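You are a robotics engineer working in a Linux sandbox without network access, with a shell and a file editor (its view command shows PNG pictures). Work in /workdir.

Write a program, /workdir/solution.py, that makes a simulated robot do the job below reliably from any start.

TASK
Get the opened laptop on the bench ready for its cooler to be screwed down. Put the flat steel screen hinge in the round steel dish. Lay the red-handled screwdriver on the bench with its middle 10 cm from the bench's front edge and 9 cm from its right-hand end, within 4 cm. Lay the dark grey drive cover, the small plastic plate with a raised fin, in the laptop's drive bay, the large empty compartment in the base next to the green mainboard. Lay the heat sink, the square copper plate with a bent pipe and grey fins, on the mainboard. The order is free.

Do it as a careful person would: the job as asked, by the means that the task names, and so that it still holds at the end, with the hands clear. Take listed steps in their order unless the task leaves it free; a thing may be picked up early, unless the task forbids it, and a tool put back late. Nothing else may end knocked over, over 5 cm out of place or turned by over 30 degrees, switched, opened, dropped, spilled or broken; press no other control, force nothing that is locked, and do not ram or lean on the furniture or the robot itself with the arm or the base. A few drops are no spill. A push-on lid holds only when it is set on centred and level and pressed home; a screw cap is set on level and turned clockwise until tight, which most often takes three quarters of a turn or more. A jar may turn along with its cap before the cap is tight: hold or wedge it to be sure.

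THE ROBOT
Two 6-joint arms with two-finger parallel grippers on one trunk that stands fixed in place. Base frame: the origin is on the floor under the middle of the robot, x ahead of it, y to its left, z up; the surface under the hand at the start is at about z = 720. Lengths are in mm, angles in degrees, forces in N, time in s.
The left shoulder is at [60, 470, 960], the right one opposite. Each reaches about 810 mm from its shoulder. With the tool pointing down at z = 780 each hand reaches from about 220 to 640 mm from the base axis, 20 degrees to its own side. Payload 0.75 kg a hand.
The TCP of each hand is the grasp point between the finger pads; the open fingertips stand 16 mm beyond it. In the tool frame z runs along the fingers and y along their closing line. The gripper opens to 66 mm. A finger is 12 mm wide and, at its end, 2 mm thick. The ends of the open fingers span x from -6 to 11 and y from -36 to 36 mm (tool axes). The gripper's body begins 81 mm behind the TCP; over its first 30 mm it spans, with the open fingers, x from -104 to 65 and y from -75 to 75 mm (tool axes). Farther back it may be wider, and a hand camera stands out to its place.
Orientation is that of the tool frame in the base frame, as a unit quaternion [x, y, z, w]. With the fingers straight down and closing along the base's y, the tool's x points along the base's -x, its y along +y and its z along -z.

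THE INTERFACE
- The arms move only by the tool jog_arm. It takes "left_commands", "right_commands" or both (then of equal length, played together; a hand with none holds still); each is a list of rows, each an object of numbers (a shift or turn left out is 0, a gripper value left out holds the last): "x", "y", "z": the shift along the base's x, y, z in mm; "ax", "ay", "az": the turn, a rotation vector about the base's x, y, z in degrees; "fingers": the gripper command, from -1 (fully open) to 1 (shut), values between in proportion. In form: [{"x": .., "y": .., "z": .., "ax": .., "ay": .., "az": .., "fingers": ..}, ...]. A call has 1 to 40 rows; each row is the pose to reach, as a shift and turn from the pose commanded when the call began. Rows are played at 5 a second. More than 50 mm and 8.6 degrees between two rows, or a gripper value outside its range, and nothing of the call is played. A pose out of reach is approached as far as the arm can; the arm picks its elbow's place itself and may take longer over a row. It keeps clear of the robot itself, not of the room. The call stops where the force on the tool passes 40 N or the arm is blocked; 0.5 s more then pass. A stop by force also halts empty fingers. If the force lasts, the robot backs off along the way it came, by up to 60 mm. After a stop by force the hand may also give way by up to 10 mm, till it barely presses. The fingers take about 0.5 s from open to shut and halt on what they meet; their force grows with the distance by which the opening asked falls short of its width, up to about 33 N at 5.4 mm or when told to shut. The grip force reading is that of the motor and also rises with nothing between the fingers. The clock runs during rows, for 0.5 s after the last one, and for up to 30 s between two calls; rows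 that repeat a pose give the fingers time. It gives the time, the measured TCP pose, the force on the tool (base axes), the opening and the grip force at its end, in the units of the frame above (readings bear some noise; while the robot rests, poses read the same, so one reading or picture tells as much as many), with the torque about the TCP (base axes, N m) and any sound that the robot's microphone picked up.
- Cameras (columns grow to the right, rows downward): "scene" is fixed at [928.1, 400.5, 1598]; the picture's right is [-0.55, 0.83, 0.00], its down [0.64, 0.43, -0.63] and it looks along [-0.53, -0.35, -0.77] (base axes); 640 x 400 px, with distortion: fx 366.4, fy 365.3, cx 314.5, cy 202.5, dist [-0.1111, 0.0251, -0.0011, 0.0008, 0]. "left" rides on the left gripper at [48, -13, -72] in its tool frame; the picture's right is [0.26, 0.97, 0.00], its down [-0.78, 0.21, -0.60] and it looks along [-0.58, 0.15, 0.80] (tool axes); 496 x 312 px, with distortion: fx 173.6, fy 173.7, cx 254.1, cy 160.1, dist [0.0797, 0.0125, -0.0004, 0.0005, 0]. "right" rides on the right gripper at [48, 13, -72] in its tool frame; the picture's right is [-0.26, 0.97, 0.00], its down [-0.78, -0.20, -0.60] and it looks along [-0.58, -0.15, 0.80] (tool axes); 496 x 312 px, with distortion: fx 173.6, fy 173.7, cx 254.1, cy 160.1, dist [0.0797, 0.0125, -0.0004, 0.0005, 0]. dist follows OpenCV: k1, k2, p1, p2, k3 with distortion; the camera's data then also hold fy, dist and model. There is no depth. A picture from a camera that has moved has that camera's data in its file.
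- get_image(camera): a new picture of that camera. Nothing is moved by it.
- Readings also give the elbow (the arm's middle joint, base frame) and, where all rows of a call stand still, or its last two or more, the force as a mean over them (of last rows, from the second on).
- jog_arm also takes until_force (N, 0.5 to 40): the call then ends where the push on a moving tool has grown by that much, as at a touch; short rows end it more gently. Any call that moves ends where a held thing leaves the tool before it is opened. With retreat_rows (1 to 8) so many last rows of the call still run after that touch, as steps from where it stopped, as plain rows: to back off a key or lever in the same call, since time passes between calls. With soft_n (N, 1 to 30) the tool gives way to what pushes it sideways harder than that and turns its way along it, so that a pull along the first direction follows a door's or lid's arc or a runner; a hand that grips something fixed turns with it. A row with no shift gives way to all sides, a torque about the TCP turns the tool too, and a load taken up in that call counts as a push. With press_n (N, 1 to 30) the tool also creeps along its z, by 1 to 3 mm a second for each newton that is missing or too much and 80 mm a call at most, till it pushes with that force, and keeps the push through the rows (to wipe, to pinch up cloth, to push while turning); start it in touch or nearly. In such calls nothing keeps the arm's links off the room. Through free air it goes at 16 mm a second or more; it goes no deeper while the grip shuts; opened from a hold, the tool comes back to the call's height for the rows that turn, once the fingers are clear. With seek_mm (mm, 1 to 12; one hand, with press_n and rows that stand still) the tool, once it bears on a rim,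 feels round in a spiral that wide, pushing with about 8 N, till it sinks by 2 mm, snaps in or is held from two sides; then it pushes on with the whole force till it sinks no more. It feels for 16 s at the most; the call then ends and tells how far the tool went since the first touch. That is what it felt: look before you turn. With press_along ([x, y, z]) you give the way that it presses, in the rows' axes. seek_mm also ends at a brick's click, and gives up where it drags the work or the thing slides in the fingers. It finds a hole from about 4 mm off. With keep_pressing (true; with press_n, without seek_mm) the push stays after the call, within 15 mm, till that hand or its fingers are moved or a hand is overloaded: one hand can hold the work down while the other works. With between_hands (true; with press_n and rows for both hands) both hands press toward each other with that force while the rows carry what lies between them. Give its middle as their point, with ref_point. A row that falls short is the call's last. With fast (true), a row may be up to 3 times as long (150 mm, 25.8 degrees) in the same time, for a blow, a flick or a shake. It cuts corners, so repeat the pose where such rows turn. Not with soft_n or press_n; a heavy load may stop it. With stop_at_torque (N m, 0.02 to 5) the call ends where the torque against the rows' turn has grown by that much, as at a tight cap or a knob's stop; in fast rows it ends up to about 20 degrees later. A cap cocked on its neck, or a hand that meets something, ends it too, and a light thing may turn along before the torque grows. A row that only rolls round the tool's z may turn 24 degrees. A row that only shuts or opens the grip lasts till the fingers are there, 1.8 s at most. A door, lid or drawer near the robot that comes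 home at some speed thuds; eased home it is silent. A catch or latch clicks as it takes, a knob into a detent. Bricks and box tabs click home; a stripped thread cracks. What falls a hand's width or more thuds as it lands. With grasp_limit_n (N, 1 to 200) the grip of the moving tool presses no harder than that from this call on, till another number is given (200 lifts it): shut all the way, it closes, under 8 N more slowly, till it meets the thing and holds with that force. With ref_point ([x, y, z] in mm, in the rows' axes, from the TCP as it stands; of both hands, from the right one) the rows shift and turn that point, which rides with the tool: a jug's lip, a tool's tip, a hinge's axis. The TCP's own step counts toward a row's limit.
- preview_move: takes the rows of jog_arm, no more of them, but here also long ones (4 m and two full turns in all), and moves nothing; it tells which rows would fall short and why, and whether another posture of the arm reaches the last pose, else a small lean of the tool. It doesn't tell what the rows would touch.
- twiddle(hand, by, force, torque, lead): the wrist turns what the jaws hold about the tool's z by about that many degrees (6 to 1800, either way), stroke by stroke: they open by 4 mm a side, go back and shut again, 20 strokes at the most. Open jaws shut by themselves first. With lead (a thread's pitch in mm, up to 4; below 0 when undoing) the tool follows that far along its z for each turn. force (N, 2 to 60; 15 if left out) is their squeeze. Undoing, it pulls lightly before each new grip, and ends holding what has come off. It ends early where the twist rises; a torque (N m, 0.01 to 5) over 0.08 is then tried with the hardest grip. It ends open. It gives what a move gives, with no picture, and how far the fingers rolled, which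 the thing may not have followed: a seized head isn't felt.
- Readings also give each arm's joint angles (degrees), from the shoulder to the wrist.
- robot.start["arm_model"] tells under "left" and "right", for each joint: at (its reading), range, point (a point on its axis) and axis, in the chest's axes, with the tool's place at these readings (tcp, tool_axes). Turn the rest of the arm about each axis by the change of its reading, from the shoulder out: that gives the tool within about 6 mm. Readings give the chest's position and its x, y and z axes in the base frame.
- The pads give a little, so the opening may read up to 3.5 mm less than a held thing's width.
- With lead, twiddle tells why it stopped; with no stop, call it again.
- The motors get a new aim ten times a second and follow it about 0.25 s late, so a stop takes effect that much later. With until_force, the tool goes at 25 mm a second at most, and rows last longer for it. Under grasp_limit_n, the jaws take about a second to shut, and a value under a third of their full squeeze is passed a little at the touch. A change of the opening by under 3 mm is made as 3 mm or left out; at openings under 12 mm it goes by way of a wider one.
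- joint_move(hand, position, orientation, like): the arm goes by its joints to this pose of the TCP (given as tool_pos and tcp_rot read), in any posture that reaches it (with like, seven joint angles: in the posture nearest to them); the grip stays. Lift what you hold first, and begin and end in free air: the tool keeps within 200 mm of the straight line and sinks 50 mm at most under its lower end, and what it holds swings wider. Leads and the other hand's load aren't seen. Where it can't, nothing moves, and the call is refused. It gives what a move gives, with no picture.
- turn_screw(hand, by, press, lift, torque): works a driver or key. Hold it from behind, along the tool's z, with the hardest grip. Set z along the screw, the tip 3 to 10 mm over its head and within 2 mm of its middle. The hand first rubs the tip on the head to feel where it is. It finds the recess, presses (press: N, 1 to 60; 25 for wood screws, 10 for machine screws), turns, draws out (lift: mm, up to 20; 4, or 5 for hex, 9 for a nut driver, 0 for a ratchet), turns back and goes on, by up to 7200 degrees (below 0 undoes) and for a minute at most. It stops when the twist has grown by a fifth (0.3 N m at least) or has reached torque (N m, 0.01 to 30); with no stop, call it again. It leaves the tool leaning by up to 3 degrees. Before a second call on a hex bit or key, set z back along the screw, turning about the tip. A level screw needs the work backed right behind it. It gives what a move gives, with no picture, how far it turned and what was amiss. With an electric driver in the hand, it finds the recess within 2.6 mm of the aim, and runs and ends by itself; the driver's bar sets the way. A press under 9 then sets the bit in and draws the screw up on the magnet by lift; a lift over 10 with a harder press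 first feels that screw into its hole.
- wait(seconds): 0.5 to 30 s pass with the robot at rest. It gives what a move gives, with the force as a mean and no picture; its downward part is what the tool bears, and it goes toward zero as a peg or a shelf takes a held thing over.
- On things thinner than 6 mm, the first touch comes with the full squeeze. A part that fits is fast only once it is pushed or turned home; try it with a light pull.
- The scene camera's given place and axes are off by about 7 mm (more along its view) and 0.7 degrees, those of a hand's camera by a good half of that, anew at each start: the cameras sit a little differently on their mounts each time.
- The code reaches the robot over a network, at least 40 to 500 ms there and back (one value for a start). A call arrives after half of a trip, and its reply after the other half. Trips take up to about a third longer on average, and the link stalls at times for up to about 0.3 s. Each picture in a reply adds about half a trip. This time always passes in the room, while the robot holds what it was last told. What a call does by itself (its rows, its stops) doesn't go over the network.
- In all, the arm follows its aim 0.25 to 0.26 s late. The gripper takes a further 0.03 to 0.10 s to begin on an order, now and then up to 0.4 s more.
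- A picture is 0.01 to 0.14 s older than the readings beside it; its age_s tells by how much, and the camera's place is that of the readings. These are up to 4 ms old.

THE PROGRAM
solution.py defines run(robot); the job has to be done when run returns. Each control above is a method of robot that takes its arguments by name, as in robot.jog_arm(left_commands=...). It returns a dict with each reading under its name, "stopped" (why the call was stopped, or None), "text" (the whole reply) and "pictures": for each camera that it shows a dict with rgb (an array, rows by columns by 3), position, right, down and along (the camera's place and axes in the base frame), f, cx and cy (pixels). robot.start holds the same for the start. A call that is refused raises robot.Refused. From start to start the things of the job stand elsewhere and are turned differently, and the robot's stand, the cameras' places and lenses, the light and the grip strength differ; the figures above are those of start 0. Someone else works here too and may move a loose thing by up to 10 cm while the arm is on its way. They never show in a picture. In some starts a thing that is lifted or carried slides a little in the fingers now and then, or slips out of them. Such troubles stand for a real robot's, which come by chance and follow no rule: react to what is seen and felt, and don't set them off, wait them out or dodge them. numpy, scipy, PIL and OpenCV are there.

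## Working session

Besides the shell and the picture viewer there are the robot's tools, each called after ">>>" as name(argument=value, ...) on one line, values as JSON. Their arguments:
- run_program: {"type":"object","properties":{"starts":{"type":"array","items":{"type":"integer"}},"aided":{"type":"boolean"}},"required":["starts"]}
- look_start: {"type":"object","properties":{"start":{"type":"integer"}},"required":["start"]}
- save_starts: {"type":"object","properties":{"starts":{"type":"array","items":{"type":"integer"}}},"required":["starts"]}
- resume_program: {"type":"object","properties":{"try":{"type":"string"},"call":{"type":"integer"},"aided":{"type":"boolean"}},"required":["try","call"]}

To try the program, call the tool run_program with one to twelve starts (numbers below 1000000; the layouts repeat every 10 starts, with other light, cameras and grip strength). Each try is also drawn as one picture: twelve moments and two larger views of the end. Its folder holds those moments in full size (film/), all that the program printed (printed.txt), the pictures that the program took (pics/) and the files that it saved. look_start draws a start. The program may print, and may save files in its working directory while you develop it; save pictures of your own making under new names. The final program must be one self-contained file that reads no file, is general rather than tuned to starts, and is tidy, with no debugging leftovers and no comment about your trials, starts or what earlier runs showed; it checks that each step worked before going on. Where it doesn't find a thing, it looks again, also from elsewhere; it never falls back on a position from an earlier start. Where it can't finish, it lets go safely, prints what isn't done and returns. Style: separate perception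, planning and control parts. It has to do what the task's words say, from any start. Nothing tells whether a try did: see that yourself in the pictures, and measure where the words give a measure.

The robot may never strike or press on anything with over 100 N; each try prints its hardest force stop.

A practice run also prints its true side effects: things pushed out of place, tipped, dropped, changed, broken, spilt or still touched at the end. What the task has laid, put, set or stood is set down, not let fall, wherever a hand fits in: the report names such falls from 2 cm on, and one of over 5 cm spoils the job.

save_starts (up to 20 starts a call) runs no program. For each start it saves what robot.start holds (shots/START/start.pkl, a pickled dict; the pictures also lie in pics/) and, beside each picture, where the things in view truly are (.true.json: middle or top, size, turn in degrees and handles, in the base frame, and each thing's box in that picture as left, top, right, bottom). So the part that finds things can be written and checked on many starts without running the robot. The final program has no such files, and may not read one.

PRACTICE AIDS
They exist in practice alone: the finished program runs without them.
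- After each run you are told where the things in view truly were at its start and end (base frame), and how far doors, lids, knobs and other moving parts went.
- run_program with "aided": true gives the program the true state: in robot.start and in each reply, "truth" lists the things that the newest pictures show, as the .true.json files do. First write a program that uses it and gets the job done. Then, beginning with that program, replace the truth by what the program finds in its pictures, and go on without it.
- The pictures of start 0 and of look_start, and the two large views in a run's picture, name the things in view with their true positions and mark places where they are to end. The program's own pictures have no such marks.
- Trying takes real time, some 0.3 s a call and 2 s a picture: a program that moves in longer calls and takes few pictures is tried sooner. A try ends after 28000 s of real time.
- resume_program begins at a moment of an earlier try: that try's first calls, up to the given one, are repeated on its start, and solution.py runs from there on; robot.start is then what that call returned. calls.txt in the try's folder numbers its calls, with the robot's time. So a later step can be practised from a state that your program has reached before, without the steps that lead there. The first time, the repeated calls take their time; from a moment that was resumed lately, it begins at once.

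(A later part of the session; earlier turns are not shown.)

```bash
cd /workdir/src; cat 00_head* 10_geometry* 20_shapes* 21_things* 22_room*
```

```text
"""Get the opened laptop ready for its cooler.

The hinge goes into the dish, the screwdriver to its place near the bench's corner, the drive
cover into the drive bay and the heat sink onto the mainboard.

Parts of this file: geometry, shapes of the things, perception, planning, control, the job.
Lengths are in mm and angles in degrees; a pose is a 4 x 4 matrix in the base frame.
"""
import copy
from dataclasses import dataclass
from functools import cache, cached_property

import cv2
import numpy as np
from scipy.optimize import least_squares
from scipy.spatial.transform import Rotation

HANDS = ("left", "right")
BENCH_Z = 720.0
HOVER = 50.0  # how high over its grasp or goal the hand stops to look
FINGER_GAP = 9.0  # the room on each side of a thing between the fingers that go round it


# ======================================================================================
# Geometry
# ======================================================================================

def pose(position=(0, 0, 0), turn=(0, 0, 0)):
    """The pose with this position and rotation vector; rows of them give as many poses."""
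    position, turn = np.broadcast_arrays(position, turn)
    result = np.tile(np.eye(4), turn.shape[:-1] + (1, 1))
    result[..., :3, :3] = Rotation.from_rotvec(np.radians(turn)).as_matrix()
    result[..., :3, 3] = position
    return result


def flat_pose(x, y, yaw, z=BENCH_Z):
    return pose((x, y, z), (0, 0, yaw))


def shifted(base, shift):
    """The pose moved along the base's axes."""
    return pose(shift) @ base


def raised(base, height):
    return shifted(base, (0, 0, height))


def levelled(frame, z):
    """The pose laid flat at this height."""
    return flat_pose(*frame[:2, 3], yaw_of(frame), z)


def apart(first, second):
    """How far two poses are from each other, seen from above."""
    return norm(first[..., :2, 3] - second[..., :2, 3])


def tilt_of(frame):
    return np.degrees(np.arccos(np.clip(frame[2, 2], -1, 1)))


def inverse(poses):
    return np.linalg.inv(poses)


def transform(frame, points):
    """The points in the base frame; with many frames, one set of points for each."""
    origin = frame[:3, 3] if frame.ndim == 2 else frame[:, None, :3, 3]
    return np.asarray(points, float) @ np.swapaxes(frame[..., :3, :3], -1, -2) + origin


def turn_of(poses):
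    return Rotation.from_matrix(poses[..., :3, :3]).as_rotvec(degrees=True)


def yaw_of(frame):
    return np.degrees(np.arctan2(frame[1, 0], frame[0, 0]))


def wrap(angle, period=360.0):
    return (angle + period / 2) % period - period / 2


def norm(vectors):
    return np.linalg.norm(vectors, axis=-1)


def at_height(points, z):
    """Points of the plane as points in space."""
    points = np.asarray(points, float)
    return np.concatenate([points, np.broadcast_to(z, points.shape[:-1])[..., None]], -1)


def tool_down(position, yaw=0.0, lean=0.0, roll=0.0):
    """A tool pose with the fingers down; lean tips them away from the hand's camera."""
    return (pose(position, (0, 0, yaw)) @ pose(turn=(roll, 0, 0)) @ pose(turn=(0, 180 - lean, 0)))


class Chain:
    """The kinematics of one arm, for many postures at once."""

    MOVING = [0, 1, 3, 4, 5, 6]

    def __init__(self, model, chest):
        self.home = np.array(model["at"])[self.MOVING]
        self.limits = np.array(model["range"])[self.MOVING]
        self.points = np.array(model["point"])[self.MOVING] + chest
        axes = np.array(model["axis"])[self.MOVING]
        self.axes = axes / norm(axes)[:, None]
        self.cross = np.cross(np.eye(3), self.axes[:, None])
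        self.tool = pose(np.add(model["tcp"], chest))
        self.tool[:3, :3] = Rotation.from_matrix(np.transpose(model["tool_axes"])).as_matrix()

    def links(self, joints):
        """The tool's poses, and a point and the direction of each joint's axis."""
        angles = np.radians(np.atleast_2d(joints) - self.home)[..., None, None]
        steps = np.zeros(angles.shape[:2] + (4, 4))
        turns = (np.eye(3) + np.sin(angles) * self.cross
                 + (1 - np.cos(angles)) * (self.cross @ self.cross))
        steps[..., :3, :3] = turns
        steps[..., :3, 3] = self.points - (turns @ self.points[..., None])[..., 0]
        steps[..., 3, 3] = 1
        for joint in range(1, 6):
            steps[:, joint] = steps[:, joint - 1] @ steps[:, joint]
        points = (steps[..., :3, :3] @ self.points[..., None])[..., 0] + steps[..., :3, 3]
        axes = (steps[..., :3, :3] @ self.axes[..., None])[..., 0]
        return steps[:, 5] @ self.tool, points, axes

    def forward(self, joints):
        tools = self.links(joints)[0]
        return tools[0] if np.ndim(joints) == 1 else tools

    def solve(self, targets, seed, free=np.ones(6, bool), lever=200.0):
        """The joint angles nearest to the seed for these poses, and what they miss them by.

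        Only the free joints move; a turn counts as much as the shift it makes at the lever's end.
        """
        targets = np.reshape(targets, (-1, 4, 4))
        joints = np.broadcast_to(seed, (len(targets), 6)).astype(float)
        for _ in range(25):
            tools, points, axes = self.links(joints)
            twist = np.radians(turn_of(targets @ inverse(tools)))
            error = np.hstack([targets[:, :3, 3] - tools[:, :3, 3], lever * twist])
            if norm(error).max() < 0.01:
                break
            rates = np.concatenate([np.cross(axes, tools[:, None, :3, 3] - points), lever * axes], 2)
            rates *= free[:, None]
            normal = rates @ rates.transpose(0, 2, 1) + 20 * np.eye(6)
            step = np.degrees(np.linalg.solve(normal, rates @ error[..., None])[..., 0])
            joints = joints + step / np.maximum(1, np.abs(step).max(1, keepdims=True) / 25)
        return joints, norm(error)

    def posture(self, targets):
        """The same, in the arm's usual posture with the elbow up and the fingers down."""
        targets = np.reshape(targets, (-1, 4, 4))
        seeds = np.tile(self.home, (len(targets), 1))
        bearings = [np.degrees(np.arctan2(*(place - self.points[0]).T[1::-1]))
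                    for place in (targets[:, :3, 3], self.tool[:3, 3])]
        seeds[:, 0] += (bearings[0] - bearings[1]) * np.sign(self.axes[0, 2])
        turn = targets @ inverse(self.forward(seeds))
        seeds[:, 5] += np.degrees(np.arctan2(turn[:, 1, 0], turn[:, 0, 0])) * np.sign(self.axes[5, 2])
        joints, misses = self.solve(targets, seeds)
        return wrap(joints), misses

    def line(self, start, end, step):
        """Postures on the way: the TCP goes straight and eases in, the hand turns with the joints."""
        first, last = self.forward([start, end])[:, :3, 3]
        count = int(1.25 * max(norm(last - first) / step, np.abs(end - start).max() / 7)) + 1
        shares = np.arange(1, count + 1)[:, None] / count
        shares = (shares + np.sin(shares * np.pi / 2) ** 2) / 2
        seeds = start + shares * (end - start)
        poses = self.forward(seeds)
        poses[:, :3, 3] = first + shares * (last - first)
        return self.solve(poses, seeds)[0]


def convex_order(points):
    """The indices of the corners of these points' hull in the plane, anticlockwise."""
    return cv2.convexHull(np.float32(points), returnPoints=False)[:, 0]


def rectangle(x, y, size_x, size_y):
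    return np.array([(-1, -1), (1, -1), (1, 1), (-1, 1)]) * (size_x / 2, size_y / 2) + (x, y)


def circle(radius, count=24):
    angles = np.linspace(0, 2 * np.pi, count, endpoint=False)
    return radius * np.stack([np.cos(angles), np.sin(angles)], -1)


def prism(outline, bottom, top):
    return np.vstack([at_height(outline, bottom), at_height(outline, top)])


def rod(start, end, radius, end_radius=None):
    """A round bar that is not upright."""
    side = np.cross(np.subtract(end, start), (0, 0, 1))
    up = np.cross(side, np.subtract(end, start))
    ring = circle(1, 8) @ np.array([side / norm(side), up / norm(up)])
    return np.vstack([start + radius * ring, end + (end_radius or radius) * ring])


@dataclass
class Block:
    """A box about its frame's origin, with its sides pushed out by the rounding."""
    frame: np.ndarray
    size: tuple
    rounding: float = 0.0

    def on(self, base):
        return Block(base @ self.frame, self.size, self.rounding)

    @property
    def corners(self):
        x, y, z = self.size
        return transform(self.frame, prism(rectangle(0, 0, x, y), -z / 2, z / 2))

    def beside(self, points):
        """The distance from the sides alone; below zero over, under or in the block."""
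        beyond = np.abs(transform(inverse(self.frame), points)[..., :2]) - np.divide(self.size[:2], 2)
        return norm(np.maximum(beyond, 0)) + np.minimum(beyond.max(-1), 0) - self.rounding

    def distance(self, points):
        flat = self.beside(points)
        up = np.abs((points - self.frame[:3, 3]) @ self.frame[:3, 2]) - self.size[2] / 2
        return np.hypot(np.maximum(flat, 0), np.maximum(up, 0)) + np.minimum(np.maximum(flat, up), 0)


# ======================================================================================
# Shapes of the things
# ======================================================================================

# The laptop's frame lies on the bench under the middle of its base, x towards the screen.
LAPTOP_BASE = Block(pose((0, 0, 12)), (251, 340, 24))
LAPTOP_LID = Block(pose((190, 0, 110), (0, 34, 0)), (14, 344, 228))
BAY = Block(pose((-18, 98, 13)), (96, 116, 20))
BOARD_Z, BAY_Z = 15.5, 3.0
BOARD_OUTLINE = np.array([
    (68, 61), (64.2, -30), (57, -87.5), (47.5, -95), (43.5, -107.5), (47.5, -121.2), (57.5, -128),
    (58.2, -148.2), (25, -149.5), (24.5, -163), (14, -163), (14, -153), (-105, -153), (-105, -163),
    (-121, -163), (-121, -54), (-56.2, -50.8), (-39.5, -31.2), (-38, 29), (30.5, 29.5), (32, 40),
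    (41.2, 42), (43, 61)])
SOCKET_OUTLINE = np.array([
    (4.7, -88), (4.7, -140), (-4.7, -140), (-8.8, -134.2), (-26.5, -134.2), (-30.5, -140),
    (-40, -140), (-40, -88), (-30.5, -88), (-26.5, -94.2), (-8.8, -94.2), (-4.7, -88)])
SOCKET_WINDOW = (-17.9, -113.9, 22.2, 24.5)
STEEL_STRIP = (90, 50.6, 42, 161)
# Landmarks: x, y and height above the board, and for the dark patches their size.
DARK_PATCHES = np.array([
    (38.6, -9.7, 0.2, 12, 12), (3.5, 8, 0.3, 14.5, 14), (-23.8, -11.9, 0.5, 6, 20),
    (-25.6, -38.5, 0.3, 6, 6), (-40.7, -58, 0.2, 7, 18), (20.5, -30, 0.2, 6.5, 5),
    (46.7, -66.1, 0, 6, 6), (36.7, -138, -0.5, 7, 7), (50.8, -142.3, -0.7, 5.5, 5.5),
    (-44.4, -132.1, 0, 8, 6), (-77.7, -70, 0.3, 8.5, 9), (-95.4, -139.9, 0, 10, 9),
    (56.4, 32.2, 0.3, 6, 6), (91.2, 121.5, 1.3, 9.5, 10), (104.8, 67.8, 0.6, 3.5, 8.5),
    (73.9, 56.5, 0.7, 2.5, 7.5)])
COPPER_RINGS = np.array([
    (49.4, 50.2, 0.2), (-50.7, -84, -0.2), (-113.9, -59.9, 0.1), (-111.6, -155.8, -0.6)])
SCREW_BOSSES = np.array([
    (38.2, 163.3, -1.2), (48.4, 105.5, -1.8), (-110.2, 147.2, -0.6), (-110, 82.1, -1.1),
    (-114.2, 24.2, -1.6)])
SOCKET_HOLES = np.array([
    (-0.2, -88, 0.7), (-0.2, -139.9, 0.4), (-35.5, -88, 0.8), (-35.5, -140, 0.4)])

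# The bench's frame lies at its front right corner; behind its front strip it is not free.
BENCH_FIXTURES = (Block(pose((381, 16, 90)), (40, 40, 180)), Block(pose((383, 881, 90)), (40, 40, 180)),
                  Block(pose((545, 745, 35)), (310, 290, 70)))
ROBOT_SLAB = Block(pose((0, 0, 813)), (370, 1220, 42))

# What sets a part off from its ground: the weights of being redder, darker and brighter.
RED, REDDER, DARKER, BRIGHTER = (0.6, 0, 0), (1.3, 0, 0), (0, 1, 0), (0, 0, 1.5)
GREY = (1, 1, 0)


@dataclass
class Grip:
    """Where the fingertips go in a thing's frame, the tool's yaw, and the thing's width there."""
    point: tuple
    yaw: float
    width: float
    roll: float = 5.0


@dataclass(eq=False)
class Thing:
    """Convex parts with their tints, in a frame that lies under the thing's middle.

    A match of its outline counts from the quality "sure" on; grain is the step of a search.
    The window is a patch that shows where its outlines overlap, as a floor does through a rim.
    """
    name: str
    parts: list
    grips: tuple = ()
    sure: float = 0.5
    grain: float = 3.0
    window: tuple = ()
    is_round: bool = False

    @cached_property
    def corners(self):
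        return np.vstack([corners for corners, _ in self.parts])

    @cached_property
    def block(self):
        low, high = self.corners.min(0), self.corners.max(0)
        if self.is_round:
            return Block(pose((low + high) / 2), (0, 0, high[2]), high[0])
        return Block(pose((low + high) / 2), tuple(high - low))


def hinge():
    steel = REDDER
    leaves = ([(32.7, 15), (21.7, -22.4), (10.8, -12.7), (13.6, 1.2), (17.6, 6.5), (27.3, 14.4)],
              [(17.6, 6.5), (13.6, 1.2), (4.8, 3.8), (5.8, 7.3)],
              [(-0.1, 21.8), (-0.1, 11.3), (-12.9, 9.6), (-19.5, 16.5), (-13.9, 21.8)],
              [(-12.9, 9.6), (-14.8, -1.8), (-25.8, -1.8), (-27.9, 8.5), (-19.5, 16.5)],
              [(-19.5, 16.5), (-21, 8.5), (-32.9, 8.5), (-32.9, 16.5)])
    parts = [(prism(leaf, 0.5, 1.7), steel) for leaf in leaves]
    parts += [(rod((2.8, 22.2, 3.6), (2.8, 12, 3.6), 3.1), GREY),
              (rod((2.8, 12, 3.6), (2.8, 4.1, 3.6), 1.8), steel)]
    return Thing("hinge", parts, (Grip((2, 13.1, -1.5), 0, 18.3),), sure=0.5, grain=1.5)


def drive_cover():
    foot, flange = rectangle(-8.8, -31, 81.3, 3), rectangle(6, -28.3, 88, 8.5)
    parts = [(prism(rectangle(-8.8, 0, 81.3, 65), 0, 2.5), DARKER),
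             (np.vstack([at_height(foot, 0), prism(flange, 23, 26)]), DARKER)]
    return Thing("drive cover", parts, (Grip((-3, -28.3, 11), 0, 8.5),), sure=0.6)


def heat_sink():
    bends = at_height([(-9, -34), (21, -33.5), (34, -31), (42, -25.5), (46.5, -15), (48.5, 3)], 3.5)
    parts = [(prism(rectangle(-31.5, -34.5, 45, 45), 0, 5), REDDER),
             (prism(rectangle(49, 30, 28, 54), 0, 12), GREY)]
    parts += [(rod(start, end, 3.2), REDDER) for start, end in zip(bends, bends[1:])]
    grips = (Grip((49, 14, 1), 90, 28), Grip((-22, -34.5, -1), 0, 45), Grip((15, -33.5, -1), 0, 6.4))
    return Thing("heat sink", parts, grips)


def screwdriver():
    sections = [(0.5, 6), (6, 7.5), (18, 5.3), (32, 9.3), (66, 9.3), (73, 5)]
    parts = [(rod((x0, 0, 9.3), (x1, 0, 9.3), r0, r1), RED)
             for (x0, r0), (x1, r1) in zip(sections, sections[1:])]
    parts.append((rod((-72, 0, 8), (0.5, 0, 9), 2), DARKER))
    return Thing("screwdriver", parts, (Grip((40, 0, 1), 0, 18, roll=15),))


DISH_FLOOR = 14.5


def screw_dish():
    def ring(radius, z):
        return at_height(circle(radius, 36), z)

    bowl = np.vstack([ring(52, 0), ring(65, DISH_FLOOR), ring(74.5, 42)])
    window = [(ring(62.5, DISH_FLOOR), BRIGHTER), (ring(70, 42), BRIGHTER)]
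    grips = tuple(Grip((x, y, 31), np.degrees(np.arctan2(y, x)) + 90, 5) for x, y in circle(71, 12))
    return Thing("dish", [(bowl, DARKER)], grips, sure=0.4, window=window, is_round=True)


HINGE, COVER, SINK, SCREWDRIVER, DISH = hinge(), drive_cover(), heat_sink(), screwdriver(), screw_dish()

# A finger in the tool's frame, with y counted from its pad.
FINGER = np.array([(-2.3, 0, 16), (-2.3, 2.7, 16), (7.3, 0, 16), (7.3, 2.7, 16), (-29.3, 7.5, -58),
                   (-17.3, 34.8, -58), (24.3, 7.5, -58), (22.3, 34.8, -58)])
KNUCKLE = rod((21.9, 6.6, -51.4), (21.9, 47.8, -51.4), 7)
FINGERTIP = np.array([2.5, 0, 16])
FULL_OPENING = 66.0


def both_fingers(part, opening):
    return [(part + (0, opening / 2, 0)) * (1, side, 1) for side in (-1, 1)]


# Balls that cover the hand: the middle in the tool's frame, the radius, and the finger it rides on.
HAND_BALLS = np.array([
    (2.5, 2, 11, 5.5, 1), (1.5, 5, 0, 9, 1), (1, 9, -14, 13, 1), (0, 14, -32, 19, 1), (-2, 22, -55, 27, 1),
    (-1, 20, -87, 33, 0), (-1, 55, -87, 33, 0), (50, 13, -80, 21, 0), (-60, 0, -115, 32, 0),
    (-92, 0, -115, 32, 0), (0, 0, -125, 36, 0), (0, 0, -165, 36, 0), (0, 0, -205, 40, 0)])
HAND_BALLS = np.unique(np.vstack([HAND_BALLS, HAND_BALLS * (1, -1, 1, 1, -1)]), axis=0)


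class Room:
    """Where the laptop, the bench and the loose things are, as far as that is known."""

    def __init__(self, laptop):
        self.laptop, self.bench, self.places = laptop, None, {}

    def ground(self, point, thing=None):
        """What a thing with its middle over this point lies on, and that surface's height."""
        point = at_height(point[:2], BENCH_Z)
        if thing is not DISH and DISH in self.places and norm(self.places[DISH][:2, 3] - point[:2]) < 60:
            return DISH, BENCH_Z + DISH_FLOOR
        if LAPTOP_BASE.on(self.laptop).beside(point) < 0:
            return "base", BENCH_Z + (BAY_Z if BAY.on(self.laptop).beside(point) < 0 else BOARD_Z)
        return "bench", BENCH_Z

    def tall_blocks(self):
        fixtures = [] if self.bench is None else [block.on(self.bench) for block in BENCH_FIXTURES]
        return [ROBOT_SLAB, LAPTOP_LID.on(self.laptop), *fixtures]

    def distance(self, points, without=()):
        """How far points are from all that stands in the room, but for what is named."""
        low = {thing: thing.block.on(place) for thing, place in self.places.items()}
        low["base"] = LAPTOP_BASE.on(self.laptop)
        blocks = self.tall_blocks() + [block for key, block in low.items() if key not in without]
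        return np.min([block.distance(points) for block in blocks], 0)
```

```bash
cd /workdir/src; cat 30_picture* 31_board* 32_outline*
```

```text
# ======================================================================================
# Perception: pictures
# ======================================================================================

def camera_frame(data):
    frame = pose(data["position"])
    axes = np.transpose([data["right"], data["down"], data["along"]])
    frame[:3, :3] = Rotation.from_matrix(axes).as_matrix()
    return frame


class Picture:
    """One picture with its camera's place, which the calibration may put right."""

    def __init__(self, data, hand=None, joints=None):
        self.rgb = np.asarray(data["rgb"], np.float32)
        self.focal = np.array([data["f"], data.get("fy", data["f"])])
        self.centre = np.array([data["cx"], data["cy"]])
        self.dist = np.array(data.get("dist", np.zeros(5)), float)
        self.frame = camera_frame(data)
        self.hand, self.joints = hand, joints
        self.clear = np.ones(self.rgb.shape[:2], np.float32)
        red, green, _ = np.moveaxis(self.rgb, -1, 0)
        self.tints = np.dstack([6 * (red - green) / (red + green + 30),
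                                -2.5 * np.log(self.rgb.mean(2) + 15)])

    def lens(self, local):
        """The pixels of points given in the camera's own axes."""
        depth = np.maximum(local[..., 2], 1.0)
        x, y = local[..., 0] / depth, local[..., 1] / depth
        k1, k2, p1, p2, k3 = self.dist
        r2 = np.minimum(x * x + y * y, 3.0)
        gain = 1 + r2 * (k1 + r2 * (k2 + r2 * k3))
        u = x * gain + 2 * p1 * x * y + p2 * (r2 + 2 * x * x)
        v = y * gain + p1 * (r2 + 2 * y * y) + 2 * p2 * x * y
        return np.stack([u, v], -1) * self.focal + self.centre

    def project(self, points):
        return self.lens((points - self.frame[:3, 3]) @ self.frame[:3, :3])

    def hide(self, body, margin=2):
        """Marks what a convex body in the base frame covers as not in view."""
        local = transform(inverse(self.frame), body)
        if local[:, 2].min() < 3:
            return
        corners = local[convex_order(local[:, :2] / local[:, 2:])]
        rim = np.linspace(corners, np.roll(corners, -1, 0), 30, axis=1).reshape(-1, 3)
        pixels = np.clip(self.lens(rim), -3000, 3000).round().astype(np.int32)
        cv2.fillPoly(self.clear, [pixels], 0)
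        cv2.polylines(self.clear, [pixels], True, 0, 2 * margin)

    def read(self, image, pixels):
        """The image's values at these pixels; zero beyond its border."""
        grid = pixels.reshape(-1, pixels.shape[-2], 2).astype(np.float32)
        values = cv2.remap(image, grid, None, cv2.INTER_LINEAR)
        return values.reshape(pixels.shape[:-1] + image.shape[2:])

    def sample(self, points, image=None):
        """The colours at these points in space, and whether they are in view."""
        pixels = self.project(points)
        seen = self.read(self.clear, pixels) > 0.99
        return self.read(self.rgb if image is None else image, pixels), seen

    def sharpness(self, points):
        """Pixels per mm on a level surface at these points."""
        depth = np.maximum((points - self.frame[:3, 3]) @ self.frame[:3, 2], 1.0)
        return self.focal[0] * np.sqrt(np.abs(self.frame[2, 3] - points[..., 2]) / depth ** 3)


def plane_grid(frame, half_x, half_y, step):
    """Points on the frame's xy plane: rows follow its x and columns its y."""
    xs, ys = (np.arange(-int(half / step), int(half / step) + 1) * step for half in (half_x, half_y))
    return transform(frame, at_height(np.stack(np.meshgrid(xs, ys, indexing="ij"), -1), 0.0))


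class Drawing:
    """A square top view that is drawn in mm about its middle."""

    def __init__(self, half, step, channels=()):
        self.step, self.middle = step, int(half / step)
        self.image = np.zeros((2 * self.middle + 1,) * 2 + channels, np.uint8)

    def polygon(self, outline, colour):
        pixels = (np.asarray(outline)[:, 1::-1] / self.step + self.middle) * 16
        cv2.fillPoly(self.image, [pixels.round().astype(np.int32)], colour, shift=4)

    def box(self, x, y, size_x, size_y, colour):
        self.polygon(rectangle(x, y, size_x, size_y), colour)

    def disc(self, x, y, radius, colour):
        self.polygon(circle(radius) + (x, y), colour)


def ramp(values, low, high):
    return np.clip((values - low) / (high - low), 0, 1).astype(np.float32)


def greenness(rgb):
    red, green, blue = np.moveaxis(rgb, -1, 0)
    return ramp((green - red) / (green + 15), 0.1, 0.3) * ramp(blue / (green + 1), 0.3, 0.45)


def peak(scores):
    """The row and column of the highest score, finer than a pixel, or None at the border."""
    row, column = np.unravel_index(np.argmax(scores), scores.shape)
    if not (0 < row < scores.shape[0] - 1 and 0 < column < scores.shape[1] - 1):
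        return None
    lines = scores[row - 1:row + 2, column], scores[row, column - 1:column + 2]
    return np.add((row, column), [(a - c) / (2 * (a - 2 * b + c) - 1e-9) for a, b, c in lines])


# ======================================================================================
# Perception: the mainboard as a reference, and the arms' calibration
# ======================================================================================

def draw_board(step):
    green, dark, copper, steel = (60, 150, 95), (50, 50, 55), (225, 175, 130), (220, 225, 230)
    drawing = Drawing(180, step, (3,))
    drawing.image[:] = 30
    drawing.polygon(BOARD_OUTLINE, green)
    drawing.box(*STEEL_STRIP, (150, 150, 140))
    drawing.polygon(SOCKET_OUTLINE, steel)
    drawing.box(*SOCKET_WINDOW, green)
    drawing.box(-113, -155.5, 16, 15, (200, 150, 110))
    for x, y, _, size_x, size_y in DARK_PATCHES:
        drawing.box(x, y, size_x, size_y, dark)
    for spots, outer, inner, rim, core in ((COPPER_RINGS, 4.5, 1.5, copper, dark),
                                           (SCREW_BOSSES, 4, 1.3, (170, 165, 145), dark),
                                           (SOCKET_HOLES, 4.8, 2.2, steel, green)):
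        for x, y, _ in spots:
            drawing.disc(x, y, outer, rim)
            drawing.disc(x, y, inner, core)
    return drawing


class BoardFinder:
    """Finds the mainboard by its green shape and then by its chips, rings and holes."""

    COARSE = 3.0

    def __init__(self):
        drawing = draw_board(0.25)
        self.image = cv2.GaussianBlur(drawing.image.astype(np.float32), (0, 0), 3)
        self.marks = np.vstack([DARK_PATCHES[:, :3], COPPER_RINGS, SCREW_BOSSES, SOCKET_HOLES,
                                [SOCKET_WINDOW[:2] + (0.6,)]]) + (0, 0, BOARD_Z)
        rounds = len(self.marks) - len(DARK_PATCHES) - 1
        sizes = np.r_[DARK_PATCHES[:, 3:].max(1), np.full(rounds, 9), max(SOCKET_WINDOW[2:])]
        self.patches = [self.colours(plane_grid(pose(mark), size / 2 + 3, size / 2 + 3, 1))
                        for mark, size in zip(self.marks, sizes)]

    def colours(self, points):
        """What the bare laptop looks like at these points of its own frame."""
        pixels = (points[..., 1::-1] + 180) * 4
        return cv2.remap(self.image, pixels.astype(np.float32), None, cv2.INTER_LINEAR)

    def outline_match(self, picture, guess, reach, turns):
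        """The laptop's pose at which the board's shape covers the most green, and that share."""
        board = guess @ pose((0, 0, BOARD_Z))
        grid = plane_grid(board, 180 + reach, 180 + reach, self.COARSE)
        colours, seen = picture.sample(grid)
        evidence = (2 * greenness(colours) - 1) * seen
        best = (-np.inf, guess)
        for turn in turns:
            local = plane_grid(pose(turn=(0, 0, -turn)), 180, 180, self.COARSE)
            green = greenness(self.colours(local))
            shape = green - 0.5 * (cv2.dilate(green, np.ones((9, 9))) - green)
            scores = cv2.matchTemplate(evidence.astype(np.float32), shape, cv2.TM_CCORR)
            spot = np.unravel_index(np.argmax(scores), scores.shape)
            shift = (np.array(spot) - (np.array(scores.shape) - 1) / 2) * self.COARSE
            if scores.max() / green.sum() > best[0]:
                best = (scores.max() / green.sum(), guess @ flat_pose(*shift, turn, 0))
        return best[1], best[0]

    def landmarks(self, picture, laptop, reach):
        """The indices and pixels of the landmarks that show near their expected places."""
        found, pixels = [], []
        for index, (mark, patch) in enumerate(zip(self.marks, self.patches)):
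            frame = laptop @ pose(mark)
            half = len(patch) // 2 + reach
            colours, seen = picture.sample(plane_grid(frame, half, half, 1))
            if picture.sharpness(frame[:3, 3]) < 0.4 or not seen[reach:-reach, reach:-reach].all():
                continue
            scores = cv2.matchTemplate(colours, patch, cv2.TM_CCOEFF_NORMED)
            spot = peak(scores)
            if spot is not None and scores.max() > 0.6:
                found.append(index)
                pixels.append(picture.project(transform(frame, [*(spot - reach), 0])))
        return np.array(found, int), np.reshape(pixels, (-1, 2))

    def measure(self, picture, laptop):
        """Points of the laptop's frame and their pixels, or None where too little shows."""
        for coarse in (False, True):
            guess = laptop
            if coarse:
                guess = self.outline_match(picture, laptop, 90, np.arange(-12, 13, 3))[0]
            for reach in (9, 6, 3):
                found, pixels = self.landmarks(picture, guess, reach)
                if len(found) < 6:
                    break
                guess, misses = self.fit(picture, guess, self.marks[found], pixels)
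            else:
                good = misses < 1.2
                if good.sum() >= 7 and good.mean() > 0.7:
                    return self.marks[found[good]], pixels[good]
        return None

    @staticmethod
    def fit(picture, laptop, points, pixels):
        """Where the laptop seems to lie, if the camera's place is taken as it is."""
        def moved(change):
            return picture.frame @ pose(change[:3], change[3:]) @ inverse(picture.frame) @ laptop

        def misses(change):
            return picture.project(transform(moved(change), points)) - pixels

        def residuals(change):
            return np.r_[misses(change).ravel(), change[:3] / 40, change[3:] / 10]

        change = np.zeros(6)
        for scale in (4.0, 0.7):
            change = least_squares(residuals, change, loss="cauchy", f_scale=scale, max_nfev=20).x
        return moved(change), norm(misses(change))


# ======================================================================================
# Perception: things by their outlines
# ======================================================================================

class Outline:
    """Points on a thing's outline as seen from the eye, in its own frame; thin parts weigh less."""

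    def __init__(self, thing, eye, spacing):
        view = self.view_axes(eye, thing.corners.mean(0))

        def flat(points):
            local = (points - eye) @ view
            return local[:, :2] / local[:, 2:]

        rows = []
        for parts, overlap in ((thing.parts, False), (thing.window, True)):
            hulls = [corners[convex_order(flat(corners))] for corners, _ in parts]
            for hull, (corners, tint) in zip(hulls, parts):
                points, normals = self.along_edges(hull, eye, spacing)
                shown = np.ones(len(points), bool)
                for other in hulls:
                    if other is not hull:
                        shown &= inside(flat(other), flat(points + 0.8 * normals)) == overlap
                depth = -np.einsum("pck,pk->pc", corners - points[:, None], normals).min(1) / 2
                rows.append(np.c_[points, normals, np.tile(tint, (len(points), 1)), depth][shown])
        self.points, self.normals, self.tints, self.depth = np.hsplit(np.vstack(rows), [3, 6, 9])
        self.weights = np.clip(self.depth[:, 0] / 6, 0.3, 1)
        self.distance = norm(eye)

    @staticmethod
    def view_axes(eye, middle):
        along = (middle - eye) / norm(middle - eye)
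        right = np.cross(np.eye(3)[np.argmin(np.abs(along))], along)
        right /= norm(right)
        return np.transpose([right, np.cross(along, right), along])

    @staticmethod
    def along_edges(hull, eye, spacing):
        """Evenly spread points on a closed line, and their outward normals across the view."""
        edges = np.roll(hull, -1, 0) - hull
        normals = np.cross(edges, hull - eye)
        lengths = norm(normals) / norm(hull - eye)
        marks = np.arange(spacing / 2, lengths.sum(), spacing)
        edge = np.searchsorted(np.cumsum(lengths), marks)
        share = 1 - (np.cumsum(lengths)[edge] - marks) / lengths[edge]
        return hull[edge] + share[:, None] * edges[edge], normals[edge] / norm(normals[edge])[:, None]

    def inner(self, gap):
        return self.points - np.minimum(gap, self.depth) * self.normals

    def contrast(self, picture, places, gap):
        """For each pose, the sum of the contrasts across the outline and the points in view."""
        gap = max(gap, 1.1 * self.distance / picture.focal[0])
        (inner, inner_seen), (outer, outer_seen) = (
            picture.sample(transform(places, side), picture.tints)
            for side in (self.inner(gap), self.points + gap * self.normals))
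        seen = (inner_seen & outer_seen) * self.weights
        return (tint_contrast(inner - outer, self.tints) * seen).sum(-1), seen.sum(-1)


def tint_contrast(steps, tints):
    """How well steps in redness and darkness bear out these tints: up to 1."""
    weighed = [np.where(tints[..., index] > 0, step * tints[..., index], -0.5)
               for index, step in enumerate((steps[..., 0], steps[..., 1], -steps[..., 1]))]
    return np.tanh(np.maximum(np.maximum(*weighed[:2]), weighed[2]))


def inside(polygon, points):
    """Which points lie in an anticlockwise convex polygon."""
    edges, offsets = np.roll(polygon, -1, 0) - polygon, points[:, None] - polygon
    return (edges[:, 0] * offsets[..., 1] > edges[:, 1] * offsets[..., 0]).all(1)


@dataclass
class Sighting:
    """A pose, the mean contrast along its outline there, and the share of that which is in view."""
    place: np.ndarray
    quality: float
    share: float

    @property
    def score(self):
        return self.quality * self.share + 0.3 * (1 - self.share)


def refine(thing, pictures, place, spread, spacing=2.5, pull=0.002):
    """The best pose near the given one; spread is the doubt along and about the thing's axes."""
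    def match(places, guess, gap):
        outlines = [Outline(thing, transform(inverse(guess), picture.frame[:3, 3]), spacing)
                    for picture in pictures]
        sums, counts = np.sum([outline.contrast(picture, places, gap)
                               for outline, picture in zip(outlines, pictures)], 0)
        total = sum(outline.weights.sum() for outline in outlines)
        return Sighting(guess, sums / np.maximum(counts, 1), counts / total)

    random = np.random.default_rng(0)
    spread = np.asarray(spread, float)
    mean, shape, guess = np.zeros(6), np.eye(6), place
    for gap in spread[:3].max() * 0.62 ** np.arange(8):
        draws = mean + random.normal(size=(140, 6)) @ shape.T * (spread > 0)
        scores = match(place @ pose(*np.hsplit(draws * spread, 2)), guess, gap).score
        best = draws[np.argsort(pull * (draws ** 2).sum(1) - scores)[:14]]
        shape = np.linalg.cholesky(0.8 * (best - mean).T @ (best - mean) / 14 + 0.15 * shape @ shape.T)
        mean = best.mean(0)
        guess = place @ pose(*np.split(mean * spread, 2))
    return match(guess, guess, 1.0)


def search(thing, picture, area, half_x, half_y, count=4):
    """The likeliest poses of a thing that lies flat in a rectangle on the area's xy plane."""
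    step, gap = thing.grain, 1.3 * thing.grain
    margin = int(1.3 * norm(thing.corners).max() / step)
    eye = transform(inverse(area), picture.frame[:3, 3])

    @cache
    def layer(height):
        grid = plane_grid(area @ pose((0, 0, height)), half_x + margin * step, half_y + margin * step, step)
        return grid, *picture.sample(grid, picture.tints)

    @cache
    def edges(height, tint, direction):
        grid, inner, inner_seen = layer(height)
        beside = grid + area[:3, :2] @ circle(2 * gap, 12)[direction]
        outer, outer_seen = picture.sample(beside, picture.tints)
        return np.where(inner_seen & outer_seen, tint_contrast(inner - outer, np.array(tint)), 0.15)

    rows, columns = np.array(layer(0)[0].shape[:2]) - 2 * margin
    yaws = np.zeros(1) if thing.is_round else np.arange(0, 360, 7.5)
    scores = np.zeros((len(yaws), rows, columns), np.float32)
    for score, yaw in zip(scores, yaws):
        turn = pose(turn=(0, 0, yaw))
        outline = Outline(thing, transform(inverse(turn), eye), 2.2 * step)
        points, normals = transform(turn, outline.inner(gap)), transform(turn, outline.normals)
        heights = 20 * np.round(points[:, 2:] / 20)
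        points += (heights - points[:, 2:]) * eye / eye[2]
        offsets = np.clip(np.round(points / step).astype(int) + margin, 0, 2 * margin)
        directions = np.round(np.arctan2(normals[:, 1], normals[:, 0]) * 6 / np.pi).astype(int) % 12
        for index, (row, column, _) in enumerate(offsets):
            contrast = edges(heights[index, 0], tuple(outline.tints[index]), directions[index])
            score += np.float32(outline.weights[index]) * contrast[row:row + rows, column:column + columns]
        score /= outline.weights.sum()
    places = []
    for _ in range(count):
        index, row, column = np.unravel_index(np.argmax(scores), scores.shape)
        places.append(area @ flat_pose((row - rows // 2) * step, (column - columns // 2) * step, yaws[index], 0))
        similar = np.abs(wrap(yaws - yaws[index])) < 40
        scores[similar, max(row - 10, 0):row + 11, max(column - 10, 0):column + 11] = -np.inf
    return places
```

```bash
cd /workdir/src; cat 33_calib* 34_bench* 35_eyes* 50_plan* 51_tasks*
```

```text
# ======================================================================================
# Perception: the arms' calibration
# ======================================================================================

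class Calibration:
    """The joints' offsets, the hand cameras' mounts and the laptop's pose that fit all views."""

    SPREAD = np.array([1.5, 0.8, 0.8, 3, 1.5, 3, 0.3, 0.3, 0.4, 0.4, 0.4, 0.4])
    LAPTOP_SPREAD = np.array([20, 20, 3.0])

    def __init__(self, chains, mounts, laptop):
        self.chains, self.given_mounts, self.mounts = chains, mounts, dict(mounts)
        self.errors = {hand: np.zeros(12) for hand in HANDS}
        self.laptop = laptop
        self.views = []

    def offsets(self, hand):
        return self.errors[hand][:6]

    def mount(self, hand, errors=None):
        errors = self.errors[hand] if errors is None else errors
        return pose(FINGERTIP + errors[6:9], errors[9:]) @ pose(-FINGERTIP) @ self.mounts[hand]

    def tool(self, hand, joints):
        return self.chains[hand].forward(joints + self.offsets(hand))

    def camera(self, hand, joints):
        return self.tool(hand, joints) @ self.mount(hand)

    def see_fingers(self, hand, pictures):
        """Shifts the camera's mount so that the open fingers lie where these pictures show them."""
        view = copy.copy(pictures[0])
        view.frame, view.clear = self.given_mounts[hand], np.ones_like(view.clear)
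        view.tints = np.percentile([picture.tints for picture in pictures], 25, axis=0).astype(np.float32)
        fingers = Thing("fingers", [(finger, DARKER) for finger in both_fingers(FINGER, FULL_OPENING)])
        outline = Outline(fingers, view.frame[:3, 3], 1.5)
        outline.weights = 1.0 * (outline.points[:, 2] > -20)
        shift = np.zeros(3)
        for step, count in ((1.5, 8), (0.5, 4), (0.2, 3)):
            shifts = shift + step * np.mgrid[(slice(-count, count + 1),) * 3].reshape(3, -1).T
            shift = shifts[np.argmax(outline.contrast(view, pose(shifts), step)[0])]
        self.mounts[hand] = shifted(view.frame, -shift)

    def add_view(self, picture, points, pixels):
        self.views.append((picture, points, pixels))
        self.refit()

    def refit(self):
        first = self.laptop

        def residuals(values):
            laptop = first @ flat_pose(*values[24:], 0)
            parts = [values / np.r_[self.SPREAD, self.SPREAD, self.LAPTOP_SPREAD]]
            for hand, errors in zip(HANDS, values[:24].reshape(2, 12)):
                views = [view for view in self.views if view[0].hand == hand]
                if not views:
                    continue
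                mount = self.mount(hand, errors)
                joints = np.array([picture.joints for picture, _, _ in views]) + errors[:6]
                into_camera = inverse(self.chains[hand].forward(joints) @ mount) @ laptop
                for (picture, points, pixels), frame in zip(views, into_camera):
                    parts.append((picture.lens(transform(frame, points)) - pixels).ravel())
            return np.concatenate(parts)

        start = np.r_[self.errors["left"], self.errors["right"], 0, 0, 0]
        values = least_squares(residuals, start, loss="soft_l1", f_scale=2, max_nfev=25).x
        self.errors = dict(zip(HANDS, values[:24].reshape(2, 12)))
        self.laptop = first @ flat_pose(*values[24:], 0)


# ======================================================================================
# Perception: the bench's edges
# ======================================================================================

def edge_evidence(picture, strip, half_depth, half_length):
    """How clear a step in colour runs along the strip's y at each x, and how much of it shows."""
    colours, seen = picture.sample(plane_grid(strip, half_depth + 4, half_length, 2))
    levels = np.log(colours + 15)
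    seen = (seen[4:] & seen[:-4]).astype(np.float32)
    steps = cv2.blur((levels[4:] - levels[:-4]) * seen[..., None], (15, 1))
    return (np.tanh(norm(steps) / 0.15) * seen).sum(1), seen.sum(1)


def find_edge(pictures, strip, half_depth, half_length, turns=(0,)):
    """A frame on the straight edge that all views show at one place of the bench's plane.

    Lines on the floor lie far below that plane, so each view shows them elsewhere.
    """
    best = (0.0, strip)
    for turn in turns:
        frame = strip @ pose(turn=(0, 0, turn))
        sums, counts = np.moveaxis(
            [edge_evidence(picture, frame, half_depth, half_length) for picture in pictures], 1, 0)
        scores = (sums.sum(0) - sums.max(0)) / (counts.sum(0) - counts.max(0) + 40)
        scores = np.convolve(scores, [0.25, 0.5, 0.25], "same")
        if scores.max() > best[0]:
            best = (scores.max(), frame @ pose((2 * (np.argmax(scores) - len(scores) // 2), 0, 0)))
    return best[1], best[0]


# ======================================================================================
# Perception: what the job asks of the cameras
# ======================================================================================

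class Eyes:
    """Takes pictures with their cameras' places put right, and finds things in them."""

    def __init__(self, link, chains):
        self.link, self.board = link, BoardFinder()
        self.given_mounts = {hand: inverse(link.tool(hand)) @ camera_frame(link.start["pictures"][hand])
                             for hand in HANDS}
        self.calibration = Calibration(chains, self.given_mounts, None)
        self.room = Room(None)
        self.scene_laptop = None

    def take(self, camera):
        return self.link.call("get_image", camera=camera)["pictures"][camera]

    def find_laptop(self, data):
        """Finds the laptop roughly in a picture of the scene camera; tells whether it did."""
        place, share = self.board.outline_match(
            Picture(data), flat_pose(450, 50, 0), 300, np.arange(-24, 25, 2))
        self.scene_laptop = self.room.laptop = self.calibration.laptop = place
        return share > 0.35

    def scene_picture(self):
        picture = Picture(self.take("scene"))
        picture.frame = self.calibration.laptop @ inverse(self.scene_laptop) @ picture.frame
        picture.hide(LAPTOP_LID.on(self.room.laptop).corners, 0)
        return picture

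    def hand_picture(self, hand):
        data = self.take(hand)
        tool = camera_frame(data) @ inverse(self.given_mounts[hand])
        joints = self.calibration.chains[hand].solve(tool, self.link.joints(hand))[0][0]
        return self.place_picture(Picture(data, hand, joints))

    def place_picture(self, picture):
        """Gives a hand's picture its calibrated place and masks the fingers."""
        picture.frame = self.calibration.camera(picture.hand, picture.joints)
        picture.clear[:] = 1
        self.hide_fingers(picture, self.calibration.tool(picture.hand, picture.joints),
                          self.link.opening(picture.hand))
        return picture

    @staticmethod
    def hide_fingers(picture, tool, opening):
        for part in both_fingers(FINGER, opening) + both_fingers(KNUCKLE, opening):
            picture.hide(transform(tool, part))

    def field_of_view(self, hand):
        """A picture in the tool's frame that tells what the hand's camera sees past open fingers."""
        picture = Picture(self.link.start["pictures"][hand])
        picture.frame = self.calibration.mount(hand)
        self.hide_fingers(picture, np.eye(4), FULL_OPENING)
        return picture

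    def calibrate(self, pictures):
        """Learns from the newest of a hand's views of the mainboard; tells whether it showed."""
        picture = pictures[-1]
        if len(pictures) in (2, 4, 7):
            self.calibration.see_fingers(picture.hand, pictures)
        landmarks = self.board.measure(self.place_picture(picture), self.calibration.laptop)
        if landmarks is not None:
            self.calibration.add_view(picture, *landmarks)
            self.room.laptop = self.calibration.laptop
        return landmarks is not None

    def follow_laptop(self, picture):
        """Brings the laptop's place up to date where the mainboard shows."""
        first = self.room.laptop
        landmarks = self.board.measure(picture, first)
        if landmarks is not None:
            def misses(change):
                points = transform(first @ flat_pose(*change, 0), landmarks[0])
                return (picture.project(points) - landmarks[1]).ravel()

            self.room.laptop = first @ flat_pose(*least_squares(misses, np.zeros(3)).x, 0)

    def find_bench(self, near, others):
        """Finds the bench's front right corner; tells whether both edges were clear.

        All pictures give the front edge's direction, those near the corner its place.
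        """
        laptop = self.calibration.laptop
        near, others = ([self.place_picture(picture) for picture in group] for group in (near, others))
        front = find_edge(near + others, laptop @ pose((-260, -200, 0)), 128, 400, np.arange(-6, 6.1, 0.5))[0]
        end, end_score = find_edge(near, front @ flat_pose(180, -300, 90, 0), 300, 170)
        corner, front_score = find_edge(near, end @ flat_pose(110, 180, -90, 0), 14, 110)
        if min(front_score, end_score) < 0.3:
            return False
        self.room.bench = corner @ pose((0, -110, 0))
        return True

    def candidates(self, thing, picture, centre, reach, lenience=1.0):
        """Sightings of a thing that lies flat within reach of a point, the best first."""
        height = self.room.ground(centre, thing)[1]
        spread = (thing.grain, thing.grain, 0, 0, 0, 0 if thing.is_round else 4)
        found = []
        for place in search(thing, picture, flat_pose(*centre[:2], 0, height), reach, reach):
            ray = place[:3, 3] - picture.frame[:3, 3]
            place = shifted(place, ray / ray[2] * (self.room.ground(place[:3, 3], thing)[1] - height))
            found.append(refine(thing, [picture], place, spread))
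        found = [sighting for sighting in found
                 if sighting.quality > lenience * thing.sure and sighting.share > 0.25]
        return sorted(found, key=lambda sighting: -sighting.score)

    def find(self, thing, picture, centre, reach=130):
        """Notes and returns the place of a thing near a point, or None."""
        found = self.candidates(thing, picture, centre, reach)
        if not found:
            return None
        self.room.places[thing] = found[0].place
        return found[0].place

    def guesses(self, thing, picture):
        """Places in a picture of the scene camera where the thing may be, the best first."""
        bare = copy.copy(picture)
        bare.clear = picture.clear.copy()
        bare.hide(LAPTOP_BASE.on(self.room.laptop).corners, 0)
        found = [sighting for y in (-350, 350) for sighting in
                 self.candidates(thing, bare, transform(self.room.laptop, (30, y, 0)), 200, 0.8)]
        return [sighting.place for sighting in sorted(found, key=lambda sighting: -sighting.score)]


# ======================================================================================
# Planning: poses and ways of one arm
# ======================================================================================

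class Trouble(Exception):
    """A step that did not work out; the job looks again and tries anew."""


@dataclass
class Plan:
    """A way to move a thing: the tool's pose in the thing's frame, and the thing's goal."""
    hand: str
    grip: Grip
    hold: np.ndarray
    goal: np.ndarray
    cost: float


class Planner:
    """Chooses poses and ways that one arm reaches with ease and that keep clear of the room."""

    EASY_LOW = np.array([-150, -95, 40, -70, 20, -163])
    EASY_HIGH = np.array([150, 60, 150, 70, 116, 163])
    SIGHT_LINE = np.array([-0.22, 0, 1]) / np.hypot(0.22, 1)
    BARRED = 1000.0

    def __init__(self, hand, chain, room, field_of_view):
        self.hand, self.chain, self.room, self.field_of_view = hand, chain, room, field_of_view

    def clearance(self, tools, opening, without=(), load=None):
        """How far the hand and the points of its load stay from the room, for each pose."""
        middles = HAND_BALLS[:, :3] + HAND_BALLS[:, 4:] * np.multiply.outer(opening, (0, 0.5, 0))[..., None, :]
        clearance = (self.room.distance(transform(tools, middles), without) - HAND_BALLS[:, 3]).min(-1)
        if load is None:
            return clearance
        return np.minimum(clearance, self.room.distance(transform(tools, load), without).min(-1))

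    def postures(self, tools, opening, wanted, without=()):
        """Joint angles for these poses, and a cost for strain and for less room than wanted."""
        joints, misses = self.chain.posture(tools)
        strain = np.maximum(self.EASY_LOW - joints, joints - self.EASY_HIGH).max(1).clip(0)
        clearance = self.clearance(tools, opening, without)
        barred = (misses > 1) | (strain > 8) | (clearance < 0)
        return joints, 2 * strain + 25 * (1 - clearance / wanted).clip(0) ** 2 + self.BARRED * barred

    def hidden(self, tools, points):
        """The share of these points that the hand's camera would not see."""
        return 1 - self.field_of_view.sample(transform(inverse(tools), points))[1].mean(-1)

    def view(self, start, points, distance, yaw=None, lean=-10):
        """A posture from which the camera sees these points from about this far."""
        yaws, leans, rolls = (grid.ravel() for grid in np.meshgrid(
            np.arange(-165, 181, 15), (-20, -10, 0, 10, 20, 35), (-25, -12, 0, 12, 25)))
        tools = np.array([tool_down((0, 0, 0), *angles) for angles in zip(yaws, leans, rolls)])
        middle = (points.min(0) + points.max(0)) / 2
        eye = self.field_of_view.frame[:3, 3]
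        tools[:, :3, 3] = middle - tools[:, :3, :3] @ (eye + distance * self.SIGHT_LINE)
        joints, costs = self.postures(tools, FULL_OPENING, 50)
        sight = np.linspace(middle, transform(tools, [eye])[:, 0], 12, axis=1)
        screened = np.min([block.distance(sight).min(1) for block in self.room.tall_blocks()], 0) < 5
        costs += 40 * self.hidden(tools, points) + 40 * screened + 0.3 * np.hypot(leans - lean, rolls)
        costs += 0.05 * np.abs(joints - start).max(1) if yaw is None else 0.3 * np.abs(wrap(yaws - yaw))
        if costs.min() >= self.BARRED:
            raise Trouble(f"the {self.hand} hand has no place to look from")
        return joints[np.argmin(costs)]

    def grasp(self, thing, place, goals, start):
        """The easiest plan to move a thing to one of the goals, which come with their costs."""
        choices = [(grip, flip, lean, roll) for grip in thing.grips for flip in (0, 180)
                   for lean in (-16, -8, 0, 8, 16, 24) for roll in (-grip.roll, 0, grip.roll)]
        holds = np.array([tool_down(grip.point, grip.yaw + flip, lean, roll) @ pose(-FINGERTIP)
                          for grip, flip, lean, roll in choices])
        openings = np.array([grip.width + 2 * FINGER_GAP for grip, _, _, _ in choices])
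        under = self.room.ground(place[:3, 3], thing)[0]
        taking, costs = self.postures(place @ holds, openings, 25, (thing, under))
        costs += [0.15 * abs(lean) + 3 * abs(roll) / grip.roll for grip, _, lean, roll in choices]
        costs += 8 * self.hidden(raised(place @ holds, HOVER), transform(place, thing.corners))
        costs += 0.01 * np.abs(taking - start).max(1)
        usable = np.argsort(costs)[:36]
        best = None
        for goal, goal_cost in goals:
            under = self.room.ground(goal[:3, 3], thing)[0]
            laying, total = self.postures(goal @ holds[usable], openings[usable] - FINGER_GAP, 25, (thing, under))
            total += costs[usable] + goal_cost + 0.02 * np.abs(laying - taking[usable]).max(1)
            index = usable[np.argmin(total)]
            if best is None or total.min() < best.cost:
                best = Plan(self.hand, choices[index][0], holds[index], goal, total.min())
        return best

    def route(self, start, end, opening, without=(), load=None):
        """The joint path to a posture: straight if that is clear, else higher or drawn back."""
        ends = self.chain.forward([start, end])
        wanted = min(20, self.clearance(ends, opening, without, load).min() - 2)
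        best = (0, None)
        for stations in self.detours(start, end, ends):
            path = np.vstack([self.chain.line(*leg, 35) for leg in zip(stations, stations[1:])])
            fine = np.linspace(np.vstack([start, path[:-1]]), path, 4)[1:].reshape(-1, 6)
            if np.maximum(self.chain.limits[:, 0] + 2 - fine, fine + 2 - self.chain.limits[:, 1]).max() > 0:
                continue
            clearance = self.clearance(self.chain.forward(fine), opening, without, load).min()
            if clearance >= wanted:
                return path
            best = max(best, (clearance, path), key=lambda pair: pair[0])
        if best[1] is None:
            raise Trouble(f"the {self.hand} hand has no clear way")
        return best[1]

    def detours(self, start, end, ends):
        """Lists of postures from the start to the end, the shortest first."""
        yield [start, end]
        front = self.room.laptop[0, 3]
        heights = ends[:, 2, 3]
        for rise, limit in ((0, np.inf), (25, np.inf), (0, front), (25, front - 50), (90, np.inf),
                            (90, front - 50), (220, front)):
            middles = ends.copy()
            middles[:, 2, 3] = np.maximum(heights, min(heights.max(), heights.min() + 120) + rise)
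            middles[:, 0, 3] = np.minimum(ends[:, 0, 3], limit)
            joints, misses = self.chain.solve(middles, np.array([start, end]))
            if misses.max() < 1:
                moved = norm(middles[:, :3, 3] - ends[:, :3, 3]) > 3
                yield [start, *joints[moved], end]


# ======================================================================================
# Planning: where the things are to go
# ======================================================================================

class Task:
    """One thing to move: its goals with their costs, and the test of its final place."""

    thing, wording, needs, is_dragged = None, "", (), False

    def __init__(self, room):
        self.room = room


class HingeIntoDish(Task):
    thing, wording, needs = HINGE, "the hinge is not in the dish", (DISH,)

    def goals(self):
        return [(self.room.places[DISH] @ flat_pose(0, 0, yaw, DISH_FLOOR), 0) for yaw in range(0, 360, 30)]

    def is_done(self, place):
        return apart(place, self.room.places[DISH]) < 45


class CoverIntoBay(Task):
    thing, wording = COVER, "the drive cover is not in the drive bay"

    def goals(self):
        # Off the middle, so that the finger outside the fin has room.
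        return [(self.room.laptop @ flat_pose(*BAY.frame[:2, 3], yaw, BAY_Z) @ pose((4, 6, 0)), 0)
                for yaw in (90, -90)]

    def is_done(self, place):
        plate = transform(place, COVER.parts[0][0])
        return BAY.on(self.room.laptop).beside(plate).max() < 2


class SinkOntoBoard(Task):
    thing, wording = SINK, "the heat sink is not on the mainboard"

    def goals(self):
        # The plate goes over the socket and the fins onto the bare strip of board beside it.
        plate = SINK.parts[0][0].mean(0) * (1, 1, 0)
        return [(self.room.laptop @ flat_pose(-18, -112, yaw, BOARD_Z) @ pose(-plate), abs(yaw - 48))
                for yaw in (43, 48, 53)]

    def is_done(self, place):
        plate, fins = (transform(inverse(self.room.laptop) @ place, corners.mean(0))
                       for corners, _ in SINK.parts[:2])
        board = BOARD_OUTLINE.astype(np.float32)
        return min(cv2.pointPolygonTest(board, tuple(point[:2]), True) for point in (plate, fins)) > 5


class ScrewdriverToCorner(Task):
    thing, wording = SCREWDRIVER, "the screwdriver is not at its place"
    FROM_CORNER = (100, 90, 0)

    @classmethod
    def spot(cls, room):
        return room.bench @ pose(cls.FROM_CORNER)

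    def goals(self):
        shifts = [(0, 0)] + [shift for radius in (8, 16, 22, 28) for shift in circle(radius, 16)]
        places = self.spot(self.room) @ np.array(
            [flat_pose(*shift, yaw, 0) for shift in shifts for yaw in range(0, 360, 15)])
        axis = transform(places, at_height([(x, 0) for x in range(-72, 73, 12)], 40))
        radii = np.where(np.arange(-72, 73, 12) < 0, 2, 9)
        clearance = (self.room.distance(axis, (SCREWDRIVER,)) - radii).min(1)
        inside_edges = transform(inverse(self.room.bench), axis)[..., :2].min((1, 2))
        costs = (apart(places, self.spot(self.room)) / 7) ** 2
        costs += 2 * (12 - clearance).clip(0) + (15 - inside_edges).clip(0)
        costs[(clearance < 3) | (inside_edges < 0)] = np.inf
        chosen = [turn + 24 * shift for turn in range(24) for shift in np.argsort(costs[turn::24])[:3]]
        return [(places[index], costs[index]) for index in chosen if np.isfinite(costs[index])]

    def is_done(self, place):
        return apart(place, self.spot(self.room)) < 34 and place[2, 3] < BENCH_Z + 5


class DishAside(Task):
    """Where the dish stands on the screwdriver's place, it is slid off by less than 5 cm."""

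    thing, wording, is_dragged = DISH, "the dish is in the screwdriver's way", True
    ROOM_NEEDED, FARTHEST = 78.0, 40.0

    @cached_property
    def goal(self):
        away = self.room.places[DISH][:3, 3] - ScrewdriverToCorner.spot(self.room)[:3, 3]
        length = np.clip(self.ROOM_NEEDED - norm(away), 0, self.FARTHEST)
        return shifted(self.room.places[DISH], length * away / max(norm(away), 1e-6))

    def goals(self):
        return [(self.goal, 0)]

    def is_done(self, place):
        return apart(place, self.goal) < 5
```

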